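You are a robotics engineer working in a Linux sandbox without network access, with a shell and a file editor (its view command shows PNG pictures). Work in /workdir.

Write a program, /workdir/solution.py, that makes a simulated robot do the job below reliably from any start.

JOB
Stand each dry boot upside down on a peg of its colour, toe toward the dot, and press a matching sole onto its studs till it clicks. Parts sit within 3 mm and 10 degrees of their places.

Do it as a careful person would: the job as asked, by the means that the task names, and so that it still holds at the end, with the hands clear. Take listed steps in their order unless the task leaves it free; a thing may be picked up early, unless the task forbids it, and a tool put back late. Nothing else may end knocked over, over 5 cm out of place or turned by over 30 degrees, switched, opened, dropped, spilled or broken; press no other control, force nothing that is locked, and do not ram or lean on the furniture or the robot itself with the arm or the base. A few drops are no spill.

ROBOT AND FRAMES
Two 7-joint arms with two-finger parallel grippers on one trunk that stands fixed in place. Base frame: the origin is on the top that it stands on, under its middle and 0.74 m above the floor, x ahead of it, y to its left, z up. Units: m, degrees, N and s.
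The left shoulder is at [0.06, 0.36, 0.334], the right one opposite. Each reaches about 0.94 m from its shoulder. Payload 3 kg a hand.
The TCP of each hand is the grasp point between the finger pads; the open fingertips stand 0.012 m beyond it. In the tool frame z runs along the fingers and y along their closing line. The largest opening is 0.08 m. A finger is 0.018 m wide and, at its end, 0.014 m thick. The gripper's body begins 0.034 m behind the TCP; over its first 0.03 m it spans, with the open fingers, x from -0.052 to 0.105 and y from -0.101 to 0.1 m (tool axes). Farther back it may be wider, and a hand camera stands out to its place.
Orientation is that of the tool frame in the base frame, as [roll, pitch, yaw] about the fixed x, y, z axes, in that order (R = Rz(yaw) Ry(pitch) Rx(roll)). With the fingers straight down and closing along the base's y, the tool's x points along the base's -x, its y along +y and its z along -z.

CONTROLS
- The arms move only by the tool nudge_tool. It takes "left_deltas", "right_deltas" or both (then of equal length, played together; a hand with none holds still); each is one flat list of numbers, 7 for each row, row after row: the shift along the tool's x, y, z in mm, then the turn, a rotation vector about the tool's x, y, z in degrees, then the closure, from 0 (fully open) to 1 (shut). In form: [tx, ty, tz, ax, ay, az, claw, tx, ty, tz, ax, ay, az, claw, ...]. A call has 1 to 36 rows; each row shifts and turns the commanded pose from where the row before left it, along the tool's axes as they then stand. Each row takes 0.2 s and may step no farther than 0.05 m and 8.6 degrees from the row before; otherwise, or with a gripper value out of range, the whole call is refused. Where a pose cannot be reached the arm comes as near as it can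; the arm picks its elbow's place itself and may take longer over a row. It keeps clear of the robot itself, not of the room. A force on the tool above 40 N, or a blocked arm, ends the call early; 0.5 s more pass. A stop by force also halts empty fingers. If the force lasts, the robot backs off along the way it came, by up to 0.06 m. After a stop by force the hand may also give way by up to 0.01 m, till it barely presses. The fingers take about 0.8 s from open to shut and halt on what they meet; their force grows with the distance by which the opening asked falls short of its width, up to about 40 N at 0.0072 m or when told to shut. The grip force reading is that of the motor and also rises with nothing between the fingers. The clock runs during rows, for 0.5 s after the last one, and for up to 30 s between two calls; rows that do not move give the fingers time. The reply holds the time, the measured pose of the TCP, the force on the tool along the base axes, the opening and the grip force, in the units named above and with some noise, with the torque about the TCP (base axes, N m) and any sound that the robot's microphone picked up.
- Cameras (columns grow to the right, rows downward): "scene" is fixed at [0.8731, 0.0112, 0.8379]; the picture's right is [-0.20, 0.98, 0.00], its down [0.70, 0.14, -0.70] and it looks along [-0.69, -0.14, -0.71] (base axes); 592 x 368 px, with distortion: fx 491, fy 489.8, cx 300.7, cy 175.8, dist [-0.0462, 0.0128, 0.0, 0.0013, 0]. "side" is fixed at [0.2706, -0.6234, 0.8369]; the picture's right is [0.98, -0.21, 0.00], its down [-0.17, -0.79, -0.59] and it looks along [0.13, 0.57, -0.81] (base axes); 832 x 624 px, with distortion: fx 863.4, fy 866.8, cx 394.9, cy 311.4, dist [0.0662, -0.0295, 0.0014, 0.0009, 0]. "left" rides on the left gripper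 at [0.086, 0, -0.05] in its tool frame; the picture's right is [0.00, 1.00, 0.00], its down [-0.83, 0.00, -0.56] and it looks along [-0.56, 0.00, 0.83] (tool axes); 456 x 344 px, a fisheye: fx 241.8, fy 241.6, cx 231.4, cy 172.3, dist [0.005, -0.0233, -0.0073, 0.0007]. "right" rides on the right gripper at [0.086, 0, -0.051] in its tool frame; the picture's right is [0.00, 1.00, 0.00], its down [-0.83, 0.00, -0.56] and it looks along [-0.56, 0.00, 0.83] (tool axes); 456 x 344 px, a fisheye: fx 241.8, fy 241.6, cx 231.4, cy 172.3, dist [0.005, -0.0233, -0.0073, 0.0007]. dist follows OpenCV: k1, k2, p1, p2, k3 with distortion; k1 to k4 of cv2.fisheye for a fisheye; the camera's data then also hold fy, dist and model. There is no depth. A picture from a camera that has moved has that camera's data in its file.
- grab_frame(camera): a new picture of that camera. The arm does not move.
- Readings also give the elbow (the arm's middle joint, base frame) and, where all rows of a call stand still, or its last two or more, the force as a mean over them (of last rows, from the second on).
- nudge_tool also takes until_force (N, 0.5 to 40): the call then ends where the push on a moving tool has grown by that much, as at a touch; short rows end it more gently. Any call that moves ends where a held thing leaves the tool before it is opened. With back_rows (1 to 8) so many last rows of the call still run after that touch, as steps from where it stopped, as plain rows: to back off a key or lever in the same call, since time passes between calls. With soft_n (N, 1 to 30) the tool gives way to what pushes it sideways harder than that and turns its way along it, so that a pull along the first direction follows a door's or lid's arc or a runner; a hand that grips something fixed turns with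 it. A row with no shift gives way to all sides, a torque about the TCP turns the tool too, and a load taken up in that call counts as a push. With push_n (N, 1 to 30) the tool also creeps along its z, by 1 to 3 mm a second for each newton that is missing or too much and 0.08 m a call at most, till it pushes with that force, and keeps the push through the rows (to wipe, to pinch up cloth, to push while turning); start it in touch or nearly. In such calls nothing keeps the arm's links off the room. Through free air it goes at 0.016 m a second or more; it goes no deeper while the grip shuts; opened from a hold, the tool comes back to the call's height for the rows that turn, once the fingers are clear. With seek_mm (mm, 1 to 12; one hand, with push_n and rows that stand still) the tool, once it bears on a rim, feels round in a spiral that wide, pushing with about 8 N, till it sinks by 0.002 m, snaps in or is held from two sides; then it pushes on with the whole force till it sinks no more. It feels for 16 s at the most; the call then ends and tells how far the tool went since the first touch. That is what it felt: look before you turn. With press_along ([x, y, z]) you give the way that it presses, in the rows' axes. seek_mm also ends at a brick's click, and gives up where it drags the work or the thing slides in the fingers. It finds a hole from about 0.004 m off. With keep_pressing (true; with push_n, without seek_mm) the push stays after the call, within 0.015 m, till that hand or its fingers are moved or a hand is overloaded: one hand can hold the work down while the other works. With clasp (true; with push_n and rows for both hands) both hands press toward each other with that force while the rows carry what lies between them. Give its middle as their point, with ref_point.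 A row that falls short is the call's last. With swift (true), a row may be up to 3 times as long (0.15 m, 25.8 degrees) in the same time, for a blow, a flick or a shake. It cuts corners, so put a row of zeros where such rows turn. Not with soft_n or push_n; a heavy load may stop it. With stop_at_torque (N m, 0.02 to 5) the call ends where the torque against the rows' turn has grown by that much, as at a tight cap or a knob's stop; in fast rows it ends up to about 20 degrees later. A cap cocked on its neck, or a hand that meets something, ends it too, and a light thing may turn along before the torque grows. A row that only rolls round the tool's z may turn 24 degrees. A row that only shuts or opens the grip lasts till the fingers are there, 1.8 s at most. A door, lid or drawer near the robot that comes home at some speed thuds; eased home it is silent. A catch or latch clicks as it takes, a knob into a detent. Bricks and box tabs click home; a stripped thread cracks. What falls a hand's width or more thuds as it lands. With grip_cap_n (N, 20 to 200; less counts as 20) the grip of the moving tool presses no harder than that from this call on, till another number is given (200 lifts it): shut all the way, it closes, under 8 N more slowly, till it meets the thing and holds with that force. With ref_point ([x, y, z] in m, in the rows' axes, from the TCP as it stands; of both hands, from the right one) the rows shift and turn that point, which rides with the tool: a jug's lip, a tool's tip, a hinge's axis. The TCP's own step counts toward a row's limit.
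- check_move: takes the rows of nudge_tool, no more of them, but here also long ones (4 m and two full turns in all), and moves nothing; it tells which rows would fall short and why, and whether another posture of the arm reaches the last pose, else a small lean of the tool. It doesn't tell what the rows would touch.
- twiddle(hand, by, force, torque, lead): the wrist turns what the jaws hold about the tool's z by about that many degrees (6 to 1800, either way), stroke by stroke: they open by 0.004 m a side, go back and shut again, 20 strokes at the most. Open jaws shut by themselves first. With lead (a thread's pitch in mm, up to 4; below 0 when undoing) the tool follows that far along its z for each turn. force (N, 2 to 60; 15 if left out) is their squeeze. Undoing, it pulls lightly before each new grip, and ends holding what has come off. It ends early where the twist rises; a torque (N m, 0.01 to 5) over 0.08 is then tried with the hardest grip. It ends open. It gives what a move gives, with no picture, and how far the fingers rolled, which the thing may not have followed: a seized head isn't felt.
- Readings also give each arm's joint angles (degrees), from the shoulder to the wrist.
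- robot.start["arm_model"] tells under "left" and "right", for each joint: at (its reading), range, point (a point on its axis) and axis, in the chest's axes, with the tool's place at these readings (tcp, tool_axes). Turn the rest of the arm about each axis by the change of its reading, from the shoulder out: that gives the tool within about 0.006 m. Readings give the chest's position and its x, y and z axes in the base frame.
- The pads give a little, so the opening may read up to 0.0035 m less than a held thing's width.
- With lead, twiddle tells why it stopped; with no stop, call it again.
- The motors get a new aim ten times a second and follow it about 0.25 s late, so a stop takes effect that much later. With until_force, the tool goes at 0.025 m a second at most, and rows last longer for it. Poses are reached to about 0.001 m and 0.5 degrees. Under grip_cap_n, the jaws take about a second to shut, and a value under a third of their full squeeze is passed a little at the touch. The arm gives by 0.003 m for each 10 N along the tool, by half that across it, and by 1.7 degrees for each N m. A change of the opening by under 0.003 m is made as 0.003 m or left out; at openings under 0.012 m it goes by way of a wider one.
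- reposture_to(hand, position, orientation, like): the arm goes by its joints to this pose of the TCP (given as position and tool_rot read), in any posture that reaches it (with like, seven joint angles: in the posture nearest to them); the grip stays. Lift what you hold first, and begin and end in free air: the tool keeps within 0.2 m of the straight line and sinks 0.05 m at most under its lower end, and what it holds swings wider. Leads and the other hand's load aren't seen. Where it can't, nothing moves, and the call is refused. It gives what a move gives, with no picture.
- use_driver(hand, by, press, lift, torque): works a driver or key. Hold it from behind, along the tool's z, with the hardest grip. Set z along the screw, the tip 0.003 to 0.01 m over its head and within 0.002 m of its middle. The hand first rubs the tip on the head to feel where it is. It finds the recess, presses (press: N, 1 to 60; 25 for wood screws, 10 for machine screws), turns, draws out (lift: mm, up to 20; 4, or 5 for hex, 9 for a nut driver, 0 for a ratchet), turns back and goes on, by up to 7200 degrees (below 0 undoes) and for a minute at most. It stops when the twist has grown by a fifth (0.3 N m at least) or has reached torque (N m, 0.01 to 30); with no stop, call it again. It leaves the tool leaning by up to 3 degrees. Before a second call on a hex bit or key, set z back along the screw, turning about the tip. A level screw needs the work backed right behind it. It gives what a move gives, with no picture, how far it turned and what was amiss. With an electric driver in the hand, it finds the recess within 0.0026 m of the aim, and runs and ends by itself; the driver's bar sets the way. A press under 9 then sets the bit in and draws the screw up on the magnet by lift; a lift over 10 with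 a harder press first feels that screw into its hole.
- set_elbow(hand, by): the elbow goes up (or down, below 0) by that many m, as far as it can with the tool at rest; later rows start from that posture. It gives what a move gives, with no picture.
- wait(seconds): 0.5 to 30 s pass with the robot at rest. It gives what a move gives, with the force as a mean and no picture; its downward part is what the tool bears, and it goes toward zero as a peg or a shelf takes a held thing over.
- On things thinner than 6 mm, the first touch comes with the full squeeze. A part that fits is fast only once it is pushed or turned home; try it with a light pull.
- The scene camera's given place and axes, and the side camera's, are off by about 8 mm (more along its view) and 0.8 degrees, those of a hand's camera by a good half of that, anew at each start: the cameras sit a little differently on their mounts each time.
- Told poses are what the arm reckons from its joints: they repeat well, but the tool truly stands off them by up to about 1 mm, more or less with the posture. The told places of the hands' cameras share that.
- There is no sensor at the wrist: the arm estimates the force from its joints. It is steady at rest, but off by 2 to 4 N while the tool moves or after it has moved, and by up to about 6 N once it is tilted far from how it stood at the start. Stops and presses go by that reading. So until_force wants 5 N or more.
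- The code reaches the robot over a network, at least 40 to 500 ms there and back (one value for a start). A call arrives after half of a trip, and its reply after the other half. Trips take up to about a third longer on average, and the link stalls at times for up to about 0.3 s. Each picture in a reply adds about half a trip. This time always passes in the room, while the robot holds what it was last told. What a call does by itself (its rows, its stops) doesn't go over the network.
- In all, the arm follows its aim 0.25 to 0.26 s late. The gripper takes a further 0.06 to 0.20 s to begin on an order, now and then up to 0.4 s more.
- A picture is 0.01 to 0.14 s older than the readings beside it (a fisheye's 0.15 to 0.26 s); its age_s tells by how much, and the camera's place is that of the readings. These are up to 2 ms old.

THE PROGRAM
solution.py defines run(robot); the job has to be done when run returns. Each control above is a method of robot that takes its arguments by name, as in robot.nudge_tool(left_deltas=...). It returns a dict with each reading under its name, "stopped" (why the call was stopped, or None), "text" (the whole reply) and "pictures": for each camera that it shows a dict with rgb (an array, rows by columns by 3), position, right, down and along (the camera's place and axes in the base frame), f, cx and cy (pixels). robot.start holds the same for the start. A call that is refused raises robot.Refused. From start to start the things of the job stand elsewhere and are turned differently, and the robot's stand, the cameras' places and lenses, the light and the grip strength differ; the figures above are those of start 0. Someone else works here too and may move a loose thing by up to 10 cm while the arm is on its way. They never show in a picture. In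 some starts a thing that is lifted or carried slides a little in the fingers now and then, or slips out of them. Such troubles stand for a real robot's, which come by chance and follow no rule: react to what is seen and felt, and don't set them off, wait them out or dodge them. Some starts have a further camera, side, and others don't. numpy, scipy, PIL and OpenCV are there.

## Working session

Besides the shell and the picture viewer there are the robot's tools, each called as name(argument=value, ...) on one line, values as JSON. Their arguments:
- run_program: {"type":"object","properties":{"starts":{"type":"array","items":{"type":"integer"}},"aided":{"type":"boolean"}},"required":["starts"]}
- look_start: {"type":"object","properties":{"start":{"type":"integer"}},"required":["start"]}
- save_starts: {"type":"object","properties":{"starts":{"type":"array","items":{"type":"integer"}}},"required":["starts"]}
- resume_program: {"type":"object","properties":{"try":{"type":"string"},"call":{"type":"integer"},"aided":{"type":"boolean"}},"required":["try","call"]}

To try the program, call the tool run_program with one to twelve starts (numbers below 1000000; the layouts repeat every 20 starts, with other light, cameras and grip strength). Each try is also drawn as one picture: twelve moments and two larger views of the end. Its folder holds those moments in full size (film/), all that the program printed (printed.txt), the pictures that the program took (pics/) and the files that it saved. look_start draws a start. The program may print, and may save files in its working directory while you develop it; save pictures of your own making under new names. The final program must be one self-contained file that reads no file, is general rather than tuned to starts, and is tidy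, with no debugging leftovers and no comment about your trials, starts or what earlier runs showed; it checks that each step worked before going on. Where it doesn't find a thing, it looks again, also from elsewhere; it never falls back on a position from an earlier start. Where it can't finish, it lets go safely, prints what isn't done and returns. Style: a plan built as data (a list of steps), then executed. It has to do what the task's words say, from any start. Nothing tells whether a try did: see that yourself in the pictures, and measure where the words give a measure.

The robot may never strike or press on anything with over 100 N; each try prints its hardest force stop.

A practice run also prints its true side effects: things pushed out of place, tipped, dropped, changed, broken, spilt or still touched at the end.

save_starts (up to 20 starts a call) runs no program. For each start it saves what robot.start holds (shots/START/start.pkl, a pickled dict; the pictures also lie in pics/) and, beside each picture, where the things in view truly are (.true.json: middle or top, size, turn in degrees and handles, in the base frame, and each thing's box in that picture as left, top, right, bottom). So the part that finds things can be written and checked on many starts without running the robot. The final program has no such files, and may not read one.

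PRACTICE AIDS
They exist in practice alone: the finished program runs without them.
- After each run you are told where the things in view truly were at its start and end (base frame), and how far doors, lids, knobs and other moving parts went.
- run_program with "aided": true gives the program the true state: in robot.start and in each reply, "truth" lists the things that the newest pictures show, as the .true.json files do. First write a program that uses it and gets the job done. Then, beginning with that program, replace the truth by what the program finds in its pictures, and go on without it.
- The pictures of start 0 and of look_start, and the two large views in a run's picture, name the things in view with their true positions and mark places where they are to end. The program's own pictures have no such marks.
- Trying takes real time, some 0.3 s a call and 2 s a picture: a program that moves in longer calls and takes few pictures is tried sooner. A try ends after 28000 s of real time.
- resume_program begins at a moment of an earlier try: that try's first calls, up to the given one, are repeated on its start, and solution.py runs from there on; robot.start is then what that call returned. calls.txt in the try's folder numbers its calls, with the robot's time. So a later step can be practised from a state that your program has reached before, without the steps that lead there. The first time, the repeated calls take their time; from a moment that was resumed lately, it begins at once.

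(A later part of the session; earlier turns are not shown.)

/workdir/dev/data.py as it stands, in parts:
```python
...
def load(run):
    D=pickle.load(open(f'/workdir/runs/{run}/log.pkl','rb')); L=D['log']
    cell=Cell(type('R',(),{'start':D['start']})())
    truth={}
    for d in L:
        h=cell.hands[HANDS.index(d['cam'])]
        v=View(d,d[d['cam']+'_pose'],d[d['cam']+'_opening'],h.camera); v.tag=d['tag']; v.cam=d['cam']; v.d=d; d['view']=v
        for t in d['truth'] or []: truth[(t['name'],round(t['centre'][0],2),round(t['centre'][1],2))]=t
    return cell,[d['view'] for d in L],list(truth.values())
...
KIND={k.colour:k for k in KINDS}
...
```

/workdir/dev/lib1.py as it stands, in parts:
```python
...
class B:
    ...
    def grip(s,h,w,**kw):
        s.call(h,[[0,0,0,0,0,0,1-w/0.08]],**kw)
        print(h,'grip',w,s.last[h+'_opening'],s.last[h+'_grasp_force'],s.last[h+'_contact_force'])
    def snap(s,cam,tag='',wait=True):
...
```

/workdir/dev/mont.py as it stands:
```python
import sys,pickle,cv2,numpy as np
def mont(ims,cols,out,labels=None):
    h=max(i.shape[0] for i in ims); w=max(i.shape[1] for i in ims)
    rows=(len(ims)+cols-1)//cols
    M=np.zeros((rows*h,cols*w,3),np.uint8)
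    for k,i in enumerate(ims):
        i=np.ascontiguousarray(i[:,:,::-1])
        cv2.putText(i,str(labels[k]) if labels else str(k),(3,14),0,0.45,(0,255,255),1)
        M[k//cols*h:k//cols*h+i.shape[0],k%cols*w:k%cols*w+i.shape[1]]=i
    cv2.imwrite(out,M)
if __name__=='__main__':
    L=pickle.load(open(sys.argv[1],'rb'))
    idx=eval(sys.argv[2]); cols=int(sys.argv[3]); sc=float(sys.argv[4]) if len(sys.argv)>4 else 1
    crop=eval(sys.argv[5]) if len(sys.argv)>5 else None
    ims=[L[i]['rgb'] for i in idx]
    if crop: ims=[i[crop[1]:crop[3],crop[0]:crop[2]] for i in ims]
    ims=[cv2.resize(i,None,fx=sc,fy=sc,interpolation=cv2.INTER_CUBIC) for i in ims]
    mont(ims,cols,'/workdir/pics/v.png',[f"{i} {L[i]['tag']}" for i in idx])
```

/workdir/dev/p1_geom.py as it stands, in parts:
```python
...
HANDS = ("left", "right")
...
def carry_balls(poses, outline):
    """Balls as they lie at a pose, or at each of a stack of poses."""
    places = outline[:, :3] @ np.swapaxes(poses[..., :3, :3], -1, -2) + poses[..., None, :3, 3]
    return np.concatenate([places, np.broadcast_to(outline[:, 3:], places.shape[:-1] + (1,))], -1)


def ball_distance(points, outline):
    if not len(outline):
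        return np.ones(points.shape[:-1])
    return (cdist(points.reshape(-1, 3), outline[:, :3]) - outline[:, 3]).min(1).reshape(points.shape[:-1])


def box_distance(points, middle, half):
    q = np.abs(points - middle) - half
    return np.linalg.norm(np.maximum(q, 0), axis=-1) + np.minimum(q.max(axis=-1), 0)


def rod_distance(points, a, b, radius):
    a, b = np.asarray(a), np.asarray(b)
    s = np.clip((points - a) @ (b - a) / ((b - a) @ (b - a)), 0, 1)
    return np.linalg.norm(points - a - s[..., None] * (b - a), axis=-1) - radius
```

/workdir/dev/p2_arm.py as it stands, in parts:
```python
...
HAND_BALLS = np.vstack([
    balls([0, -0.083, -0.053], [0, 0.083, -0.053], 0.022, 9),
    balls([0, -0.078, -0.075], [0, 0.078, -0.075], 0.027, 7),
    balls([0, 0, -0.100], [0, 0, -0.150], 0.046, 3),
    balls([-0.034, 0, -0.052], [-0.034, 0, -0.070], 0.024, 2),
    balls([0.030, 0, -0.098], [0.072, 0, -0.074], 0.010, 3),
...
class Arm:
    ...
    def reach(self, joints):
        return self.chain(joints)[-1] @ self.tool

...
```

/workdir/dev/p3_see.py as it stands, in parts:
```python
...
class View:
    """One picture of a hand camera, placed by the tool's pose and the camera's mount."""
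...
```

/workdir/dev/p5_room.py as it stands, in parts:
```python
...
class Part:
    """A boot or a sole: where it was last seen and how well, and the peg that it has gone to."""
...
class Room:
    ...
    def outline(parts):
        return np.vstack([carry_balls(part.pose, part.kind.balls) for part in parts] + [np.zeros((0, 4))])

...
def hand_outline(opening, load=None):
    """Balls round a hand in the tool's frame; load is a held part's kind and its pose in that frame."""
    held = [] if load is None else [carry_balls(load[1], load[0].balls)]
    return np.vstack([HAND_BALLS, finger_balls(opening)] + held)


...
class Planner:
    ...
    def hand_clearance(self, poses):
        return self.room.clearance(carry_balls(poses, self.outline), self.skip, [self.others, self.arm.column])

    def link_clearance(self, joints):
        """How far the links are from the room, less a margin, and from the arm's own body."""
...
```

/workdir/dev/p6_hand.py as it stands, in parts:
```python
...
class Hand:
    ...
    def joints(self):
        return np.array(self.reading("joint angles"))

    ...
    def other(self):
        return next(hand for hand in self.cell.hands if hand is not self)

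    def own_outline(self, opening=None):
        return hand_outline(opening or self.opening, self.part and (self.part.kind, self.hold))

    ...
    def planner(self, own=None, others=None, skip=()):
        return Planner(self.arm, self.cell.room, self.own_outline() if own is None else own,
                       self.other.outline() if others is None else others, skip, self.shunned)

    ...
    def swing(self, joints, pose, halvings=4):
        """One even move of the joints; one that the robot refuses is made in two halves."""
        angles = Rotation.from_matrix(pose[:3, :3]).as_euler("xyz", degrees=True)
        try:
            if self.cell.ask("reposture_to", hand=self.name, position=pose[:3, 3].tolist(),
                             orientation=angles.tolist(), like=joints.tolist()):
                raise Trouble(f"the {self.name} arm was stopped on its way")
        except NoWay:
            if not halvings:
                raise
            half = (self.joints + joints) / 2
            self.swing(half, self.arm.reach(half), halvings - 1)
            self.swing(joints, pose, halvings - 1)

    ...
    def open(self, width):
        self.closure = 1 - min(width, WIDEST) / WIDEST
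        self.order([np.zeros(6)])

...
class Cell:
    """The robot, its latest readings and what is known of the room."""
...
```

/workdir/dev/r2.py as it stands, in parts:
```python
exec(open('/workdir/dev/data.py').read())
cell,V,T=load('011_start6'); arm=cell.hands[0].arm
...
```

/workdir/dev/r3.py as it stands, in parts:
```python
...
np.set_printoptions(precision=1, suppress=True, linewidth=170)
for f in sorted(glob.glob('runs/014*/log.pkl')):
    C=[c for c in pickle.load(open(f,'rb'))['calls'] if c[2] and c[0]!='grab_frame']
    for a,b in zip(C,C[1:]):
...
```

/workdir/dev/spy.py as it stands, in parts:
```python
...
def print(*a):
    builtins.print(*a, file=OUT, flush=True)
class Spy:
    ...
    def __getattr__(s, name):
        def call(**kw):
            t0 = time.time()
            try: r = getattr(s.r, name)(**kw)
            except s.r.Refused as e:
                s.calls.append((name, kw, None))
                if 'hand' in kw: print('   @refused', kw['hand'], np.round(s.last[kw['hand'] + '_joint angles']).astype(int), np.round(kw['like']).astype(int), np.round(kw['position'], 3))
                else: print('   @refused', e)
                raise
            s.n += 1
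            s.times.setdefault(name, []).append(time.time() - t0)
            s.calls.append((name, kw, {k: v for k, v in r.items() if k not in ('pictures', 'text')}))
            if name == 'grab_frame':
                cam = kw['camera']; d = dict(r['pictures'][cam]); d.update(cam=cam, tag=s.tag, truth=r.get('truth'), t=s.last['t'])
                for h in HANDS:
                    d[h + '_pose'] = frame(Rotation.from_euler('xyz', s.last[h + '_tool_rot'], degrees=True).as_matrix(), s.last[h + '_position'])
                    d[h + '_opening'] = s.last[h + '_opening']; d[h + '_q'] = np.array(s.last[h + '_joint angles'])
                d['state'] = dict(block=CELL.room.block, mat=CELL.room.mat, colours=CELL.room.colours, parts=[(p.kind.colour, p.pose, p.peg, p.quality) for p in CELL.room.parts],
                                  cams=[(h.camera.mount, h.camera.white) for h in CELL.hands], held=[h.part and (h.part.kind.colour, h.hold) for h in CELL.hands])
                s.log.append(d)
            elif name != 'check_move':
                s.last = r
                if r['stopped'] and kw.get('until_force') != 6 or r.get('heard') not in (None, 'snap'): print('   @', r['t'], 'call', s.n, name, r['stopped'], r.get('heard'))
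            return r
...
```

```bash
cd /workdir; cat > dev/r4.py <<'E'
exec(open('/workdir/dev/data.py').read())
rows=[]
for f in sorted(glob.glob('runs/014*/log.pkl')):
    D=pickle.load(open(f,'rb')); cell=Cell(type('R',(),{'start':D['start']})())
    last=D['start']
    for name,kw,r in D['calls']:
        if name=='reposture_to':
            h=cell.hands[HANDS.index(kw['hand'])]
            rows.append(dict(run=f[9:16],hand=h.name,a=np.array(last[h.name+'_joint angles']),b=np.array(kw['like']),ok=r is not None,stop=r and r['stopped'],got=r and np.array(r[h.name+'_joint angles']),
                 loaded=last[h.name+'_grasp_force']>5,op=last[h.name+'_opening'],oq=np.array(last[h.other.name+'_joint angles']),t=last['t']))
        if r and name!='grab_frame': last=r
pickle.dump(rows,open('dev/rep.pkl','wb'))
def feats(r,q):
    h=cell.hands[HANDS.index(r['hand'])]; arm=h.arm
    P=arm.reach(q); L=arm.outline(q); H=carry_balls(P,hand_outline(r['op'])); A=np.vstack([L[7:],H])
    d=lambda B,C:(ball_distance(B[:,:3],C)-B[:,3]).min()
    pole=lambda B:(np.minimum(np.minimum(rod_distance(B[:,:3],[-0.005,0,0.1],[-0.16,0,0.8],0.027),box_distance(B[:,:3],[-0.027,0,0.093],[0.104,0.029,0.014])),np.maximum(np.hypot(B[:,0],B[:,1])-0.051,B[:,2]-0.08))-B[:,3]).min()
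    return np.array([d(H,arm.column),d(L[7:],arm.column),d(np.vstack([L[13:],H]),L[:7]),d(H,h.other.arm.column),d(L,h.other.arm.column),d(A,h.other.arm.outline(r['oq'])),pole(H),pole(L)])*1000,P
print('hand-col link-col self | hand-ocol link-ocol oarm | hand-pole link-pole')
seen=set()
for r in rows:
    if (not r['ok'] and np.abs(r['a']-r['b']).max()<25) or r['stop']:
        key=(r['run'],r['hand'],tuple((r['b']/15).round()))
        if key in seen: continue
        seen.add(key); F,P=feats(r,r['b']); G,_=feats(r,r['got'] if r['stop'] else r['a'])
        print(r['run'],r['hand'][0],int(r['t']),'L' if r['loaded'] else '-','STOP' if r['stop'] else '',r['b'].round().astype(int),P[:3,3].round(2),F.round().astype(int),G.round().astype(int))
A=np.array([feats(r,r['got'])[0] for r in rows if r['ok'] and not r['stop']])
print('accepted: lowest',np.sort(A,0)[:8].round().T)
E
python3 dev/r4.py | sed 's/  */ /g'
```

```text
hand-col link-col self | hand-ocol link-ocol oarm | hand-pole link-pole
start0/ r 481 - [ 82 4 -34 167 -157 -13 -155] [ 0.13 -0.22 0.08] [ 13 58 44 408 448 381 100 162] [ 63 90 57 404 479 371 106 189]
start0/ r 481 - [ 79 0 -38 166 -153 -10 -143] [ 0.17 -0.19 0.09] [ 36 76 50 412 468 379 109 172] [ 63 90 57 404 479 371 106 189]
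start0/ r 483 - [ 54 5 -17 162 -156 -16 -153] [ 0.18 -0.21 0.09] [ 45 91 90 419 481 388 137 192] [ 45 77 49 416 465 373 100 175]
start0/ r 486 - [ 64 4 -27 163 -155 -15 -153] [ 0.18 -0.2 0.09] [ 45 89 77 419 482 387 134 191] [ 46 88 63 419 482 385 130 189]
start0/ r 601 - [ 76 1 -26 167 -145 -13 -138] [ 0.12 -0.17 0.09] [ 26 75 61 388 437 359 71 149] [ 62 88 55 350 426 318 59 162]
start0/ r 602 - [ 73 0 -23 167 -142 -13 -134] [ 0.12 -0.16 0.09] [ 36 79 60 387 436 356 66 153] [ 48 83 60 382 434 353 72 156]
start0/ r 602 - [ 51 8 -10 162 -147 -19 -151] [ 0.14 -0.19 0.08] [ 30 94 96 394 459 369 97 163] [ 48 83 60 382 434 353 72 156]
start0/ r 602 - [ 61 4 -15 165 -143 -16 -140] [ 0.13 -0.17 0.09] [ 35 88 83 389 446 361 68 149] [ 48 83 60 382 434 353 72 156]
start0/ r 602 - [ 66 1 -17 166 -141 -14 -135] [ 0.12 -0.16 0.09] [ 41 86 71 387 440 357 68 153] [ 48 83 60 382 434 353 72 156]
start0/ r 666 - [ 45 5 38 167 157 -14 -195] [ 0.12 -0.21 0.08] [ 29 62 43 420 353 291 116 92] [ 50 73 69 426 348 283 105 102]
start0/ r 667 - [ 74 6 15 165 154 -15 -187] [ 0.12 -0.2 0.08] [ 36 71 73 408 329 268 103 70] [ 44 67 62 422 351 287 110 97]
start0/ r 669 - [ 67 6 20 166 152 -15 -185] [ 0.12 -0.2 0.08] [ 39 70 71 411 332 270 107 76] [ 41 69 65 415 335 273 107 81]
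start0/ r 673 - [ -26 37 57 155 158 -27 -113] [ 0.16 -0.23 0.07] [ 31 111 86 438 480 422 158 202] [ 42 131 106 447 444 383 160 192]
start0/ r 675 - [ -25 36 58 155 155 -27 -112] [ 0.17 -0.23 0.07] [ 38 112 87 439 472 413 157 201] [ 43 114 88 440 464 405 156 200]
start0/ r 729 - [ 103 7 -50 166 -156 -15 -191] [ 0.13 -0.21 0.08] [ 11 68 36 414 426 362 92 147] [ 70 91 60 340 409 311 54 144]
start0/ r 733 - [ 54 9 -16 165 -150 -16 -178] [ 0.14 -0.22 0.07] [ 34 76 80 410 481 387 106 181] [ 43 74 73 399 444 374 87 159]
start0/ r 810 - [ 37 17 0 161 -150 -17 3] [ 0.14 -0.22 0.05] [ 29 86 98 403 478 390 101 183] [ 77 112 88 348 435 304 93 185]
start0/ r 811 - [ 44 12 -6 162 -145 -18 2] [ 0.14 -0.2 0.07] [ 43 93 99 390 467 370 93 173] [ 56 100 94 378 455 348 90 163]
start0/ l 839 - [ 60 35 20 118 7 31 -105] [ 0.14 -0.22 0.05] [403 247 220 29 86 41 101 124] [406 256 210 167 199 113 198 198]
start0/ r 860 - [ -24 20 60 167 -101 -12 -50] [ 0.13 -0.07 0.11] [116 48 13 304 413 267 47 152] [ 72 59 40 350 425 316 60 150]
start0/ r 863 - [-44 32 72 166 -83 -9 -44] [ 0.2 -0.03 0.15] [158 62 1 328 426 276 105 179] [116 60 26 303 413 266 46 152]
start0/ r 863 - [-34 27 66 166 -96 -10 -43] [ 0.16 -0.05 0.13] [138 57 10 304 414 259 74 161] [116 60 26 303 413 266 46 152]
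start0/ r 863 - [ -29 24 63 165 -102 -10 -43] [ 0.15 -0.06 0.12] [129 57 17 301 412 260 61 156] [116 60 26 303 413 266 46 152]
start0/ r 863 - STOP [ -64 14 113 156 -144 -26 11] [ 0.13 -0.07 0.19] [116 151 81 303 419 243 97 205] [116 60 26 304 414 266 46 154]
start0/ l 899 - [ 60 35 20 118 7 31 75] [ 0.14 -0.22 0.05] [403 247 220 29 85 40 101 123] [425 252 215 87 137 63 148 163]
start0/ r 1161 - [ 44 5 -9 163 -147 -19 -156] [ 0.16 -0.19 0.09] [ 35 91 91 412 477 383 113 186] [ 44 80 56 394 467 355 89 171]
start0/ r 1171 - [132 -66 -61 167 -43 98 29] [ 0.12 -0.18 0.21] [ 59 131 0 359 345 268 95 130] [106 120 49 337 360 272 103 147]
start0/ r 1230 - [ 7 9 66 166 155 -15 -123] [ 0.13 -0.21 0.08] [ 10 68 21 414 368 307 92 123] [ 54 97 45 429 380 311 144 161]
start0/ r 1230 - [ 5 3 65 166 145 -15 -112] [ 0.19 -0.21 0.09] [ 26 81 32 417 375 310 109 142] [ 54 97 45 429 380 311 144 161]
start0/ r 1233 - [-30 28 71 163 151 -20 -91] [ 0.15 -0.23 0.07] [ 11 80 37 437 445 382 147 191] [ 41 83 36 432 406 343 138 147]
start0/ r 1233 - [-22 21 70 164 148 -19 -93] [ 0.16 -0.23 0.07] [ 31 81 36 435 424 361 143 163] [ 41 83 36 432 406 343 138 147]
start0/ r 1291 - [ 66 6 18 165 154 -13 -192] [ 0.12 -0.2 0.07] [ 36 71 71 410 338 276 109 81] [ 43 67 55 427 366 303 116 114]
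start0/ r 1291 - [ 57 5 24 166 155 -12 -191] [ 0.13 -0.2 0.08] [ 40 69 64 417 352 289 112 97] [ 43 67 55 427 366 303 116 114]
start0/ r 1317 - STOP [105 -14 -29 169 158 -21 37] [ 0.13 -0.2 0.13] [ 41 62 25 412 378 310 97 127] [ 62 86 18 402 363 297 131 140]
start1/ r 687 - [ 38 3 -38 169 -159 -13 -161] [ 0.2 -0.32 0.08] [ 14 48 30 537 550 478 223 196] [ 66 92 73 523 539 489 254 192]
start1/ r 687 - [ 28 1 -30 167 -150 -8 -150] [ 0.25 -0.31 0.08] [ 31 72 59 515 544 485 216 192] [ 66 92 73 523 539 489 254 192]
start1/ r 704 - [ 62 23 -1 158 138 -28 -175] [ 0.23 -0.29 0.07] [ 37 115 126 474 381 312 170 118] [ 58 127 134 488 394 328 192 135]
start7/ r 439 - [ -60 11 85 164 153 -20 -129] [ 0.23 -0.31 0.1 ] [ 11 81 21 522 531 465 233 234] [ 80 119 60 575 564 487 311 228]
start7/ r 440 - [ -59 10 82 164 149 -18 -125] [ 0.25 -0.32 0.09] [ 26 89 28 534 539 473 252 233] [ 43 99 36 546 547 481 270 232]
start7/ r 440 - [ -76 28 72 159 156 -26 -101] [ 0.24 -0.33 0.09] [ 35 102 55 567 588 522 264 252] [ 43 99 36 546 547 481 270 232]
start7/ l 455 - [ 35 58 51 89 -46 58 99] [ 0.23 -0.31 0.1 ] [522 231 218 11 80 17 233 175] [508 240 218 141 163 99 257 192]
start7/ r 640 - [ -44 4 39 167 155 -13 -201] [ 0.21 -0.42 0.08] [ 17 59 40 623 555 512 311 218] [ 56 82 72 651 547 502 343 207]
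start7/ r 640 - [ -39 3 33 167 150 -11 -194] [ 0.23 -0.43 0.08] [ 36 70 56 637 551 507 328 212] [ 56 82 72 651 547 502 343 207]
accepted: lowest [[ 20. 20. 20. 20. 20. 21. 37. 38.]
 [ 43. 55. 59. 59. 60. 60. 60. 60.]
 [ 16. 16. 16. 17. 17. 18. 20. 22.]
 [ 42. 42. 45. 45. 48. 49. 50. 51.]
 [ 58. 92. 98. 98. 99. 99. 99. 101.]
 [ 26. 28. 36. 36. 37. 38. 38. 38.]
 [ 11. 13. 19. 20. 23. 24. 28. 29.]
 [ 8. 33. 34. 37. 41. 42. 46. 47.]]
```

```bash
cd /workdir; cat >> dev/data.py <<'E'

def TRACE(*a,**k): pass
def state(run,i):
    """cell as it stood at picture i of a run, and all views"""
    D=pickle.load(open(f'/workdir/runs/{run}/log.pkl','rb')); L=D['log']
    cell=Cell(type('R',(),{'start':D['start']})()); d=L[i]; s=d['state']; room=cell.room
    room.block,room.mat,room.colours=s['block'],s['mat'],s['colours']
    for c,pose,peg,q in s['parts']:
        p=Part(KIND[c],pose,q); p.peg=peg; room.parts.append(p)
    cell.readings=dict(cell.readings)
    for h,(m,w),held in zip(cell.hands,s['cams'],s['held']):
        h.camera.mount,h.camera.white=m,w; P=d[h.name+'_pose']
        cell.readings.update({h.name+'_position':P[:3,3],h.name+'_tool_rot':Rotation.from_matrix(P[:3,:3]).as_euler('xyz',degrees=True),h.name+'_joint angles':d[h.name+'_q'],h.name+'_opening':d[h.name+'_opening']})
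        if held: h.part=Part(KIND[held[0]],P@held[1]); h.hold=held[1]; h.grip_width=d[h.name+'_opening']
    V=[]
    for d in L:
        v=View(d,d[d['cam']+'_pose'],d[d['cam']+'_opening'],cell.hands[HANDS.index(d['cam'])].camera); v.d=d; V.append(v)
    return cell,V
E
tail -32 runs/014_start3/trace.txt | awk '!s[$0]++' | cut -c1-150; python3 - <<'E'
exec(open('/workdir/dev/data.py').read())
cell,V=state('014_start3',-1); h=cell.hands[0]; pl=h.planner()
print(h.joints,h.pose[:3,3],h.opening,pl.hand_clearance(h.pose),pl.link_clearance(h.joints[None]))
H=carry_balls(h.pose,h.own_outline()); print((ball_distance(H[:,:3],h.arm.column)-H[:,3]).round(3)[:30])
R=pickle.load(open('/workdir/dev/rep.pkl','rb'))
for r in R:
    if r['ok'] and not r['stop']:
        h=cell.hands[HANDS.index(r['hand'])]; H=carry_balls(h.arm.reach(r['got']),HAND_BALLS); d=cdist(H[:,:3],h.arm.column[:,:3])-H[:,3:]-h.arm.column[:,3]
        if d.min()<0.038: print(r['run'],r['hand'],r['t'],r['got'].round(),d.min().round(3),np.unravel_index(d.argmin(),d.shape))
for r in R:
    if r['run']=='start3/' and r['t']>560: print(r['hand'],r['t'],r['ok'],r['b'].round(),r['got'] if r['got'] is None else r['got'].round())
mont([v.d['rgb'] for v in V[-6:]],3,'/workdir/pics/v.png')
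E
```

```text
check the work: not in place: brown sole, brown sole, blue boot, blue boot
a view was left out: no clear way for the left arm
  664 97 in place brown sole 0.0 [0. 0. 0. 0. 0. 0.]
  664 97 in place blue boot 0.0 [0. 0. 0. 0. 0. 0.]
clear the hands: no clear way for the left arm
not done: press a sole onto blue boot 1; press a sole onto blue boot 2; check the work; clear the hands
times {'reposture_to': (125, 2.49), 'wait': (97, 1.09), 'grab_frame': (97, 0.83), 'nudge_tool': (126, 1.99)} cpu 146
[ -7.8  27.4  71.9 156.1 149.2 -12.4 -48.9] [0.1304 0.1166 0.0736] 0.0277 0.011108195478562025 (array([0.1103]), array([0.0697]))
[0.237 0.218 0.199 0.18  0.162 0.143 0.125 0.106 0.089 0.232 0.207 0.182 0.158 0.133 0.109 0.086 0.136 0.134 0.132 0.147 0.151 0.182 0.192 0.203 0.192 0.101 0.248 0.083
 0.207 0.158]
start0/ right 730.7 [  89.    5.  -34.  165. -157.  -12. -179.] 0.038 (np.int64(28), np.int64(0))
start0/ right 778.7 [  34.  -13.   24.  169. -158.  -22.  -63.] 0.02 (np.int64(24), np.int64(3))
start0/ right 813.0 [  34.  -13.   23.  169. -158.  -22.  -64.] 0.02 (np.int64(24), np.int64(3))
start0/ right 853.0 [  31.  -14.   26.  169. -157.  -22.  -65.] 0.02 (np.int64(24), np.int64(3))
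start0/ right 870.3 [  32.  -13.   26.  169. -157.  -22.  -64.] 0.021 (np.int64(24), np.int64(3))
start0/ right 1161.4 [  55.   -1.  -20.  166. -143.  -16. -148.] 0.037 (np.int64(26), np.int64(2))
start0/ right 1363.0 [  33.  -13.   25.  169. -157.  -22.  -64.] 0.02 (np.int64(24), np.int64(3))
start0/ right 1405.3 [  32.  -14.   26.  169. -156.  -22.  -65.] 0.02 (np.int64(24), np.int64(3))
start3/ left 144.1 [  28.    2.    5.  167.  157.    2. -169.] 0.038 (np.int64(28), np.int64(8))
left 560.6 True [ -50.   13.    2.  169. -114.  -19. -183.] [ -50.   13.    3.  169. -115.  -19. -183.]
left 564.8 True [-37.  -6.   2. 154. -57.  23. -93.] [-41.  -6.   6. 154. -56.  23. -94.]
left 569.4 True [-23. -25.   0. 140.   0.  65.  -3.] [-24. -25.   2. 140.   1.  65.  -3.]
right 573.6 True [  9.  21.  21. 103. -22.  64.  47.] [  9.  21.  22. 103. -22.  64.  47.]
right 576.5 True [ 43.  67.  42.  66. -44.  62.  97.] [ 44.  66.  38.  66. -41.  61.  96.]
right 579.7 True [ 47.  66.  41.  70. -44.  59. 103.] [ 47.  66.  40.  70. -44.  59. 103.]
right 593.6 True [ 54.  30.   3. 114.   1.  64.  13.] [ 53.  30.   4. 114.   1.  64.  13.]
right 597.0 True [ 61.   6.   3. 130.  -1.  43.  65.] [ 62.   6.   2. 131.  -0.  43.  64.]
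right 599.0 True [ 69.  16.  -5. 132.   2.  32.  63.] [ 68.  16.  -4. 132.   2.  32.  64.]
right 601.2 True [ 74.  12.  -3. 137.   1.  30.  71.] [ 72.  12.  -1. 137.   0.  30.  71.]
right 617.1 True [ 69.  14.  -5. 132.   2.  35.  63.] [ 67.  14.  -2. 132.   1.  34.  64.]
right 620.2 True [ 22.  -6.  -1. 136.   0.  50.  30.] [ 22.  -6.  -1. 136.   0.  50.  30.]
right 622.9 True [-23. -25.   0. 140.   0.  65.  -3.] [-23. -25.  -0. 140.   0.  65.  -3.]
left 625.1 True [ 14. -19.  11. 147.   5.  54.  11.] [ 14. -19.  11. 147.   5.  54.  11.]
left 627.2 True [ 53. -13.  20. 154.  10.  42.  25.] [ 52. -13.  22. 154.  10.  43.  25.]
left 629.1 True [ 21.  13.  53. 157. -24.  20.  57.] [ 21.  13.  54. 157. -24.  21.  57.]
left 632.0 True [ 74.  -1.   2. 153.  29.  40.  41.] [ 58.  -1.  17. 154.  29.  40.  41.]
left 635.7 True [104.  -8. -26. 165.  79.  19.  53.] [106.  -8. -28. 165.  78.  19.  53.]
left 639.3 True [ 69. -28.  -8. 164.  38.  40.  83.] [ 67. -28.  -6. 163.  39.  40.  82.]
left 646.5 True [ 67. -38.  32. 166. 114. -25.   8.] [ 65. -39.  34. 166. 115. -24.   8.]
left 649.1 True [ 32.  16.  52. 153. 148. -18. -27.] [ 32.  16.  52. 153. 148. -18. -26.]
left 652.7 True [ -8.  28.  72. 156. 148. -12. -47.] [ -8.  27.  72. 156. 149. -12. -49.]
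```

View /workdir/pics/v.png

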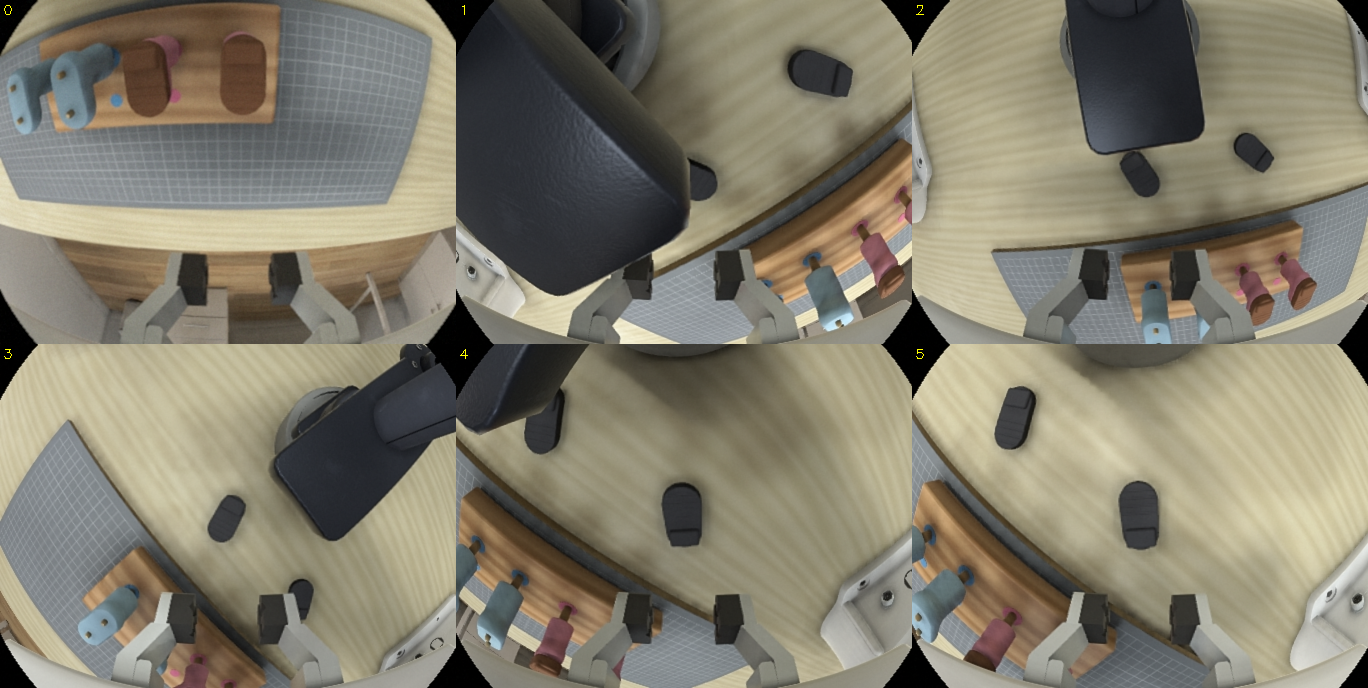

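```bash
cd /workdir; wc -l dev/p*.py; cat dev/build.sh; cat dev/p1_geom.py dev/p2_arm.py
```

```text
  451 dev/p10_job.py
  104 dev/p1_geom.py
  111 dev/p2_arm.py
  138 dev/p3_see.py
  145 dev/p4_fit.py
  222 dev/p5_room.py
  208 dev/p6_hand.py
  140 dev/p7_find.py
  121 dev/p8_parts.py
  159 dev/p9_grip.py
 1799 total
cd /workdir/dev; cat p1_geom.py p2_arm.py p3_see.py p4_fit.py p5_room.py p6_hand.py p7_find.py p8_parts.py p9_grip.py p10_job.py spy.py devrun.py > ../solution.py; python3 -m pyflakes ../solution.py 2>/dev/null; python3 -c "exec(open('/workdir/solution.py').read())"
import collections
import contextlib
import functools
import itertools
import math

import cv2
import numpy as np
from scipy.ndimage import convolve1d, gaussian_filter1d
from scipy.optimize import least_squares
from scipy.spatial.distance import cdist
from scipy.spatial.transform import Rotation

X, Y, Z = np.eye(3)
DOWN = np.diag([-1.0, 1.0, -1.0])
HANDS = ("left", "right")


def unit(v):
    return v / (np.linalg.norm(v, axis=-1, keepdims=True) + 1e-12)


def turn(axis, degrees):
    """Rotation matrix (or a stack of them) about one axis."""
    return Rotation.from_rotvec(np.radians(degrees)[..., None] * np.asarray(axis)).as_matrix()


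def frame(rot=None, pos=None):
    pose = np.eye(4)
    if rot is not None:
        pose[:3, :3] = rot
    if pos is not None:
        pose[:3, 3] = pos
    return pose


def inverse(pose):
    return frame(pose[:3, :3].T, -pose[:3, :3].T @ pose[:3, 3])


def carry(pose, points):
    return np.asarray(points) @ pose[:3, :3].T + pose[:3, 3]


def shifted(pose, by):
    return frame(pos=by) @ pose


def backed(pose, distance):
    """The pose drawn back along its own z."""
    return pose @ frame(pos=-distance * Z)


def twist(six):
    return frame(Rotation.from_rotvec(six[3:]).as_matrix(), six[:3])


def untwist(pose):
    return np.r_[pose[:3, 3], Rotation.from_matrix(pose[:3, :3]).as_rotvec()]


def gap(a, b):
    """Distance (m) and angle (degrees) between two poses."""
    six = untwist(inverse(a) @ b)
    return np.linalg.norm(six[:3]), math.degrees(np.linalg.norm(six[3:]))


def heading(v):
    return math.degrees(math.atan2(v[1], v[0]))


def between(a, b, share):
    """The pose that lies a share of the way from a to b."""
    return a @ twist(share * untwist(inverse(a) @ b))


def balls(a, b, radius, count):
    """A capsule as a row of balls: x, y, z, radius."""
    return np.c_[np.linspace(a, b, count), np.full(count, radius)]


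def carry_balls(poses, outline):
    """Balls as they lie at a pose, or at each of a stack of poses."""
    places = outline[:, :3] @ np.swapaxes(poses[..., :3, :3], -1, -2) + poses[..., None, :3, 3]
    return np.concatenate([places, np.broadcast_to(outline[:, 3:], places.shape[:-1] + (1,))], -1)


def ball_distance(points, outline):
    if not len(outline):
        return np.ones(points.shape[:-1])
    return (cdist(points.reshape(-1, 3), outline[:, :3]) - outline[:, 3]).min(1).reshape(points.shape[:-1])


def box_distance(points, middle, half):
    q = np.abs(points - middle) - half
    return np.linalg.norm(np.maximum(q, 0), axis=-1) + np.minimum(q.max(axis=-1), 0)


def rod_distance(points, a, b, radius):
    a, b = np.asarray(a), np.asarray(b)
    s = np.clip((points - a) @ (b - a) / ((b - a) @ (b - a)), 0, 1)
    return np.linalg.norm(points - a - s[..., None] * (b - a), axis=-1) - radius


# ---------------------------------------------------------------- the arms

CAMERA_IN_TOOL = np.array([0.086, 0.0, -0.05])
HAND_BALLS = np.vstack([
    balls([0, -0.083, -0.053], [0, 0.083, -0.053], 0.022, 9),
    balls([0, -0.078, -0.075], [0, 0.078, -0.075], 0.027, 7),
    balls([0, 0, -0.100], [0, 0, -0.150], 0.046, 3),
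    balls([-0.034, 0, -0.052], [-0.034, 0, -0.070], 0.024, 2),
    balls([0.030, 0, -0.098], [0.072, 0, -0.074], 0.010, 3),
    balls([-0.046, -0.046, -0.124], [-0.046, 0.046, -0.124], 0.026, 2),
    balls([0, -0.086, -0.106], [0, 0.086, -0.106], 0.017, 2),
    [[0.096, 0, -0.063, 0.021]]])


def finger_balls(opening):
    tip = [(x, y, z, 0.002) for x in (-0.007, 0, 0.007) for y in (0.002, 0.012) for z in (0.010, 0.003, -0.004)]
    finger = np.array(tip + [(0, 0.011, -0.013, 0.009), (0, 0.018, -0.024, 0.010)]) + [0, opening / 2, 0, 0]
    return np.vstack([finger, finger * [1, -1, 1, 1]])


def angle_about(axis, a, b):
    """The turn about axis (degrees) that takes a toward b."""
    a = a - (a @ axis)[..., None] * axis
    b = b - (b @ axis)[..., None] * axis
    return np.degrees(np.arctan2(np.cross(a, b) @ axis, np.sum(a * b, -1)))


def two_turns(first, second, a, b, branch):
    """Angles such that turn(first) @ turn(second) @ a = b, for two square axes."""
    along_first, along_second = b @ first, a @ second
    rest = np.sum(b * b, -1) - along_first ** 2 - along_second ** 2
    middle = (along_first[..., None] * first + along_second[..., None] * second
              + (branch * np.sqrt(np.maximum(rest, 0)))[..., None] * np.cross(first, second))
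    return angle_about(first, middle, b), angle_about(second, a, middle), rest > 0


class Arm:
    """Kinematics and outline of one arm, from the model that the robot gives."""

    def __init__(self, model, chest):
        self.at = np.array(model["at"])
        self.low, self.high = np.array(model["range"]).T
        self.point = carry(chest, model["point"])
        self.axis = unit(np.array(model["axis"]) @ chest[:3, :3].T)
        axes = Rotation.from_matrix(np.array(model["tool_axes"]).T).as_matrix()
        self.tool = chest @ frame(axes, model["tcp"])
        self.shoulder, upper, elbow, self.wrist = self.point[1], self.point[2], self.point[3], self.point[4]
        forearm = self.axis[4] * np.sign(self.axis[4] @ (self.wrist - elbow))
        across, flange = -np.sign(self.shoulder[1]) * self.axis[5], self.point[6]
        back = -self.tool[:3, 2]
        self.links = [
            (1, balls(self.shoulder - 0.065 * self.axis[1], self.shoulder + 0.065 * self.axis[1], 0.062, 3)),
            (2, balls(0.7 * self.shoulder + 0.3 * upper, 0.2 * self.shoulder + 0.8 * upper, 0.062, 4)),
            (3, balls(elbow - 0.055 * self.axis[3], elbow + 0.055 * self.axis[3], 0.058, 3)),
            (4, balls(self.wrist - 0.31 * forearm, self.wrist - 0.20 * forearm, 0.060, 3)),
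            (4, balls(self.wrist - 0.17 * forearm + 0.05 * across, self.wrist - 0.05 * forearm + 0.085 * across, 0.038, 3)),
            (5, balls(self.wrist - 0.005 * across, self.wrist + 0.08 * across, 0.052, 3)),
            (5, balls(flange + 0.09 * back, flange + 0.145 * back, 0.048, 2))]
        foot = self.shoulder * [1, 1, 0]
        self.column = np.vstack([balls(foot + 0.13 * Z, foot + 0.28 * Z, 0.060, 5),
                                 balls(foot + 0.03 * Z, foot + 0.03 * Z - 0.07 * X, 0.080, 3),
                                 balls(foot + 0.08 * Z, foot + 0.07 * Z - 0.04 * X, 0.066, 2)])

    def joint(self, index, degrees):
        rot = turn(self.axis[index], degrees)
        pose = np.tile(np.eye(4), rot.shape[:-2] + (1, 1))
        pose[..., :3, :3] = rot
        pose[..., :3, 3] = self.point[index] - rot @ self.point[index]
        return pose

    def chain(self, joints):
        return list(itertools.accumulate(
            (self.joint(i, joints[..., i] - self.at[i]) for i in range(7)), np.matmul))

    def reach(self, joints):
        return self.chain(joints)[-1] @ self.tool

    def outline(self, joints):
        """Balls round the links, for each of a stack of postures."""
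        chain = self.chain(joints)
        return np.concatenate([carry_balls(chain[index], part) for index, part in self.links], -2)

    def postures(self, pose, step=4.0):
        """All joint angles that reach a pose, sampled along the last joint."""
        last = np.arange(self.low[6], self.high[6], step) - self.at[6]
        rest = pose @ inverse(self.tool) @ self.joint(6, -last)
        wrist = rest[:, :3, :3] @ self.wrist + rest[:, :3, 3]
        a, b = self.wrist - self.point[3], self.shoulder - self.point[3]
        cosine = (a @ a + b @ b - np.sum((wrist - self.shoulder) ** 2, 1)) / (2 * np.linalg.norm(a) * np.linalg.norm(b))
        bend = angle_about(self.axis[3], a, b) - np.degrees(np.arccos(np.clip(cosine, -1, 1)))
        seen_from_hand = np.einsum("nji,nj->ni", rest[:, :3, :3], self.shoulder - wrist)
        seen_from_forearm = turn(self.axis[3], -bend) @ b - a
        found = []
        for wrist_branch, shoulder_branch in itertools.product((1, -1), repeat=2):
            j5, j6, ok = two_turns(self.axis[4], self.axis[5], seen_from_hand, seen_from_forearm, wrist_branch)
            lower = turn(self.axis[3], bend) @ turn(self.axis[4], j5) @ turn(self.axis[5], j6)
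            upper = rest[:, :3, :3] @ lower.transpose(0, 2, 1)
            j1, j2, _ = two_turns(self.axis[0], self.axis[1], np.broadcast_to(self.axis[2], wrist.shape),
                                  upper @ self.axis[2], shoulder_branch)
            roll = (turn(self.axis[0], j1) @ turn(self.axis[1], j2)).transpose(0, 2, 1) @ upper
            j3 = angle_about(self.axis[2], self.axis[1], roll @ self.axis[1])
            found.append(np.c_[j1, j2, j3, bend, j5, j6, last][ok & (np.abs(cosine) < 1)])
        middle = (self.low + self.high) / 2
        joints = (np.vstack(found) + self.at - middle + 180) % 360 - 180 + middle
        return joints[self.slack(joints) > 0]

    def slack(self, joints):
        """Degrees to the nearest joint limit."""
        return np.minimum(joints - self.low, self.high - joints).min(-1)
```

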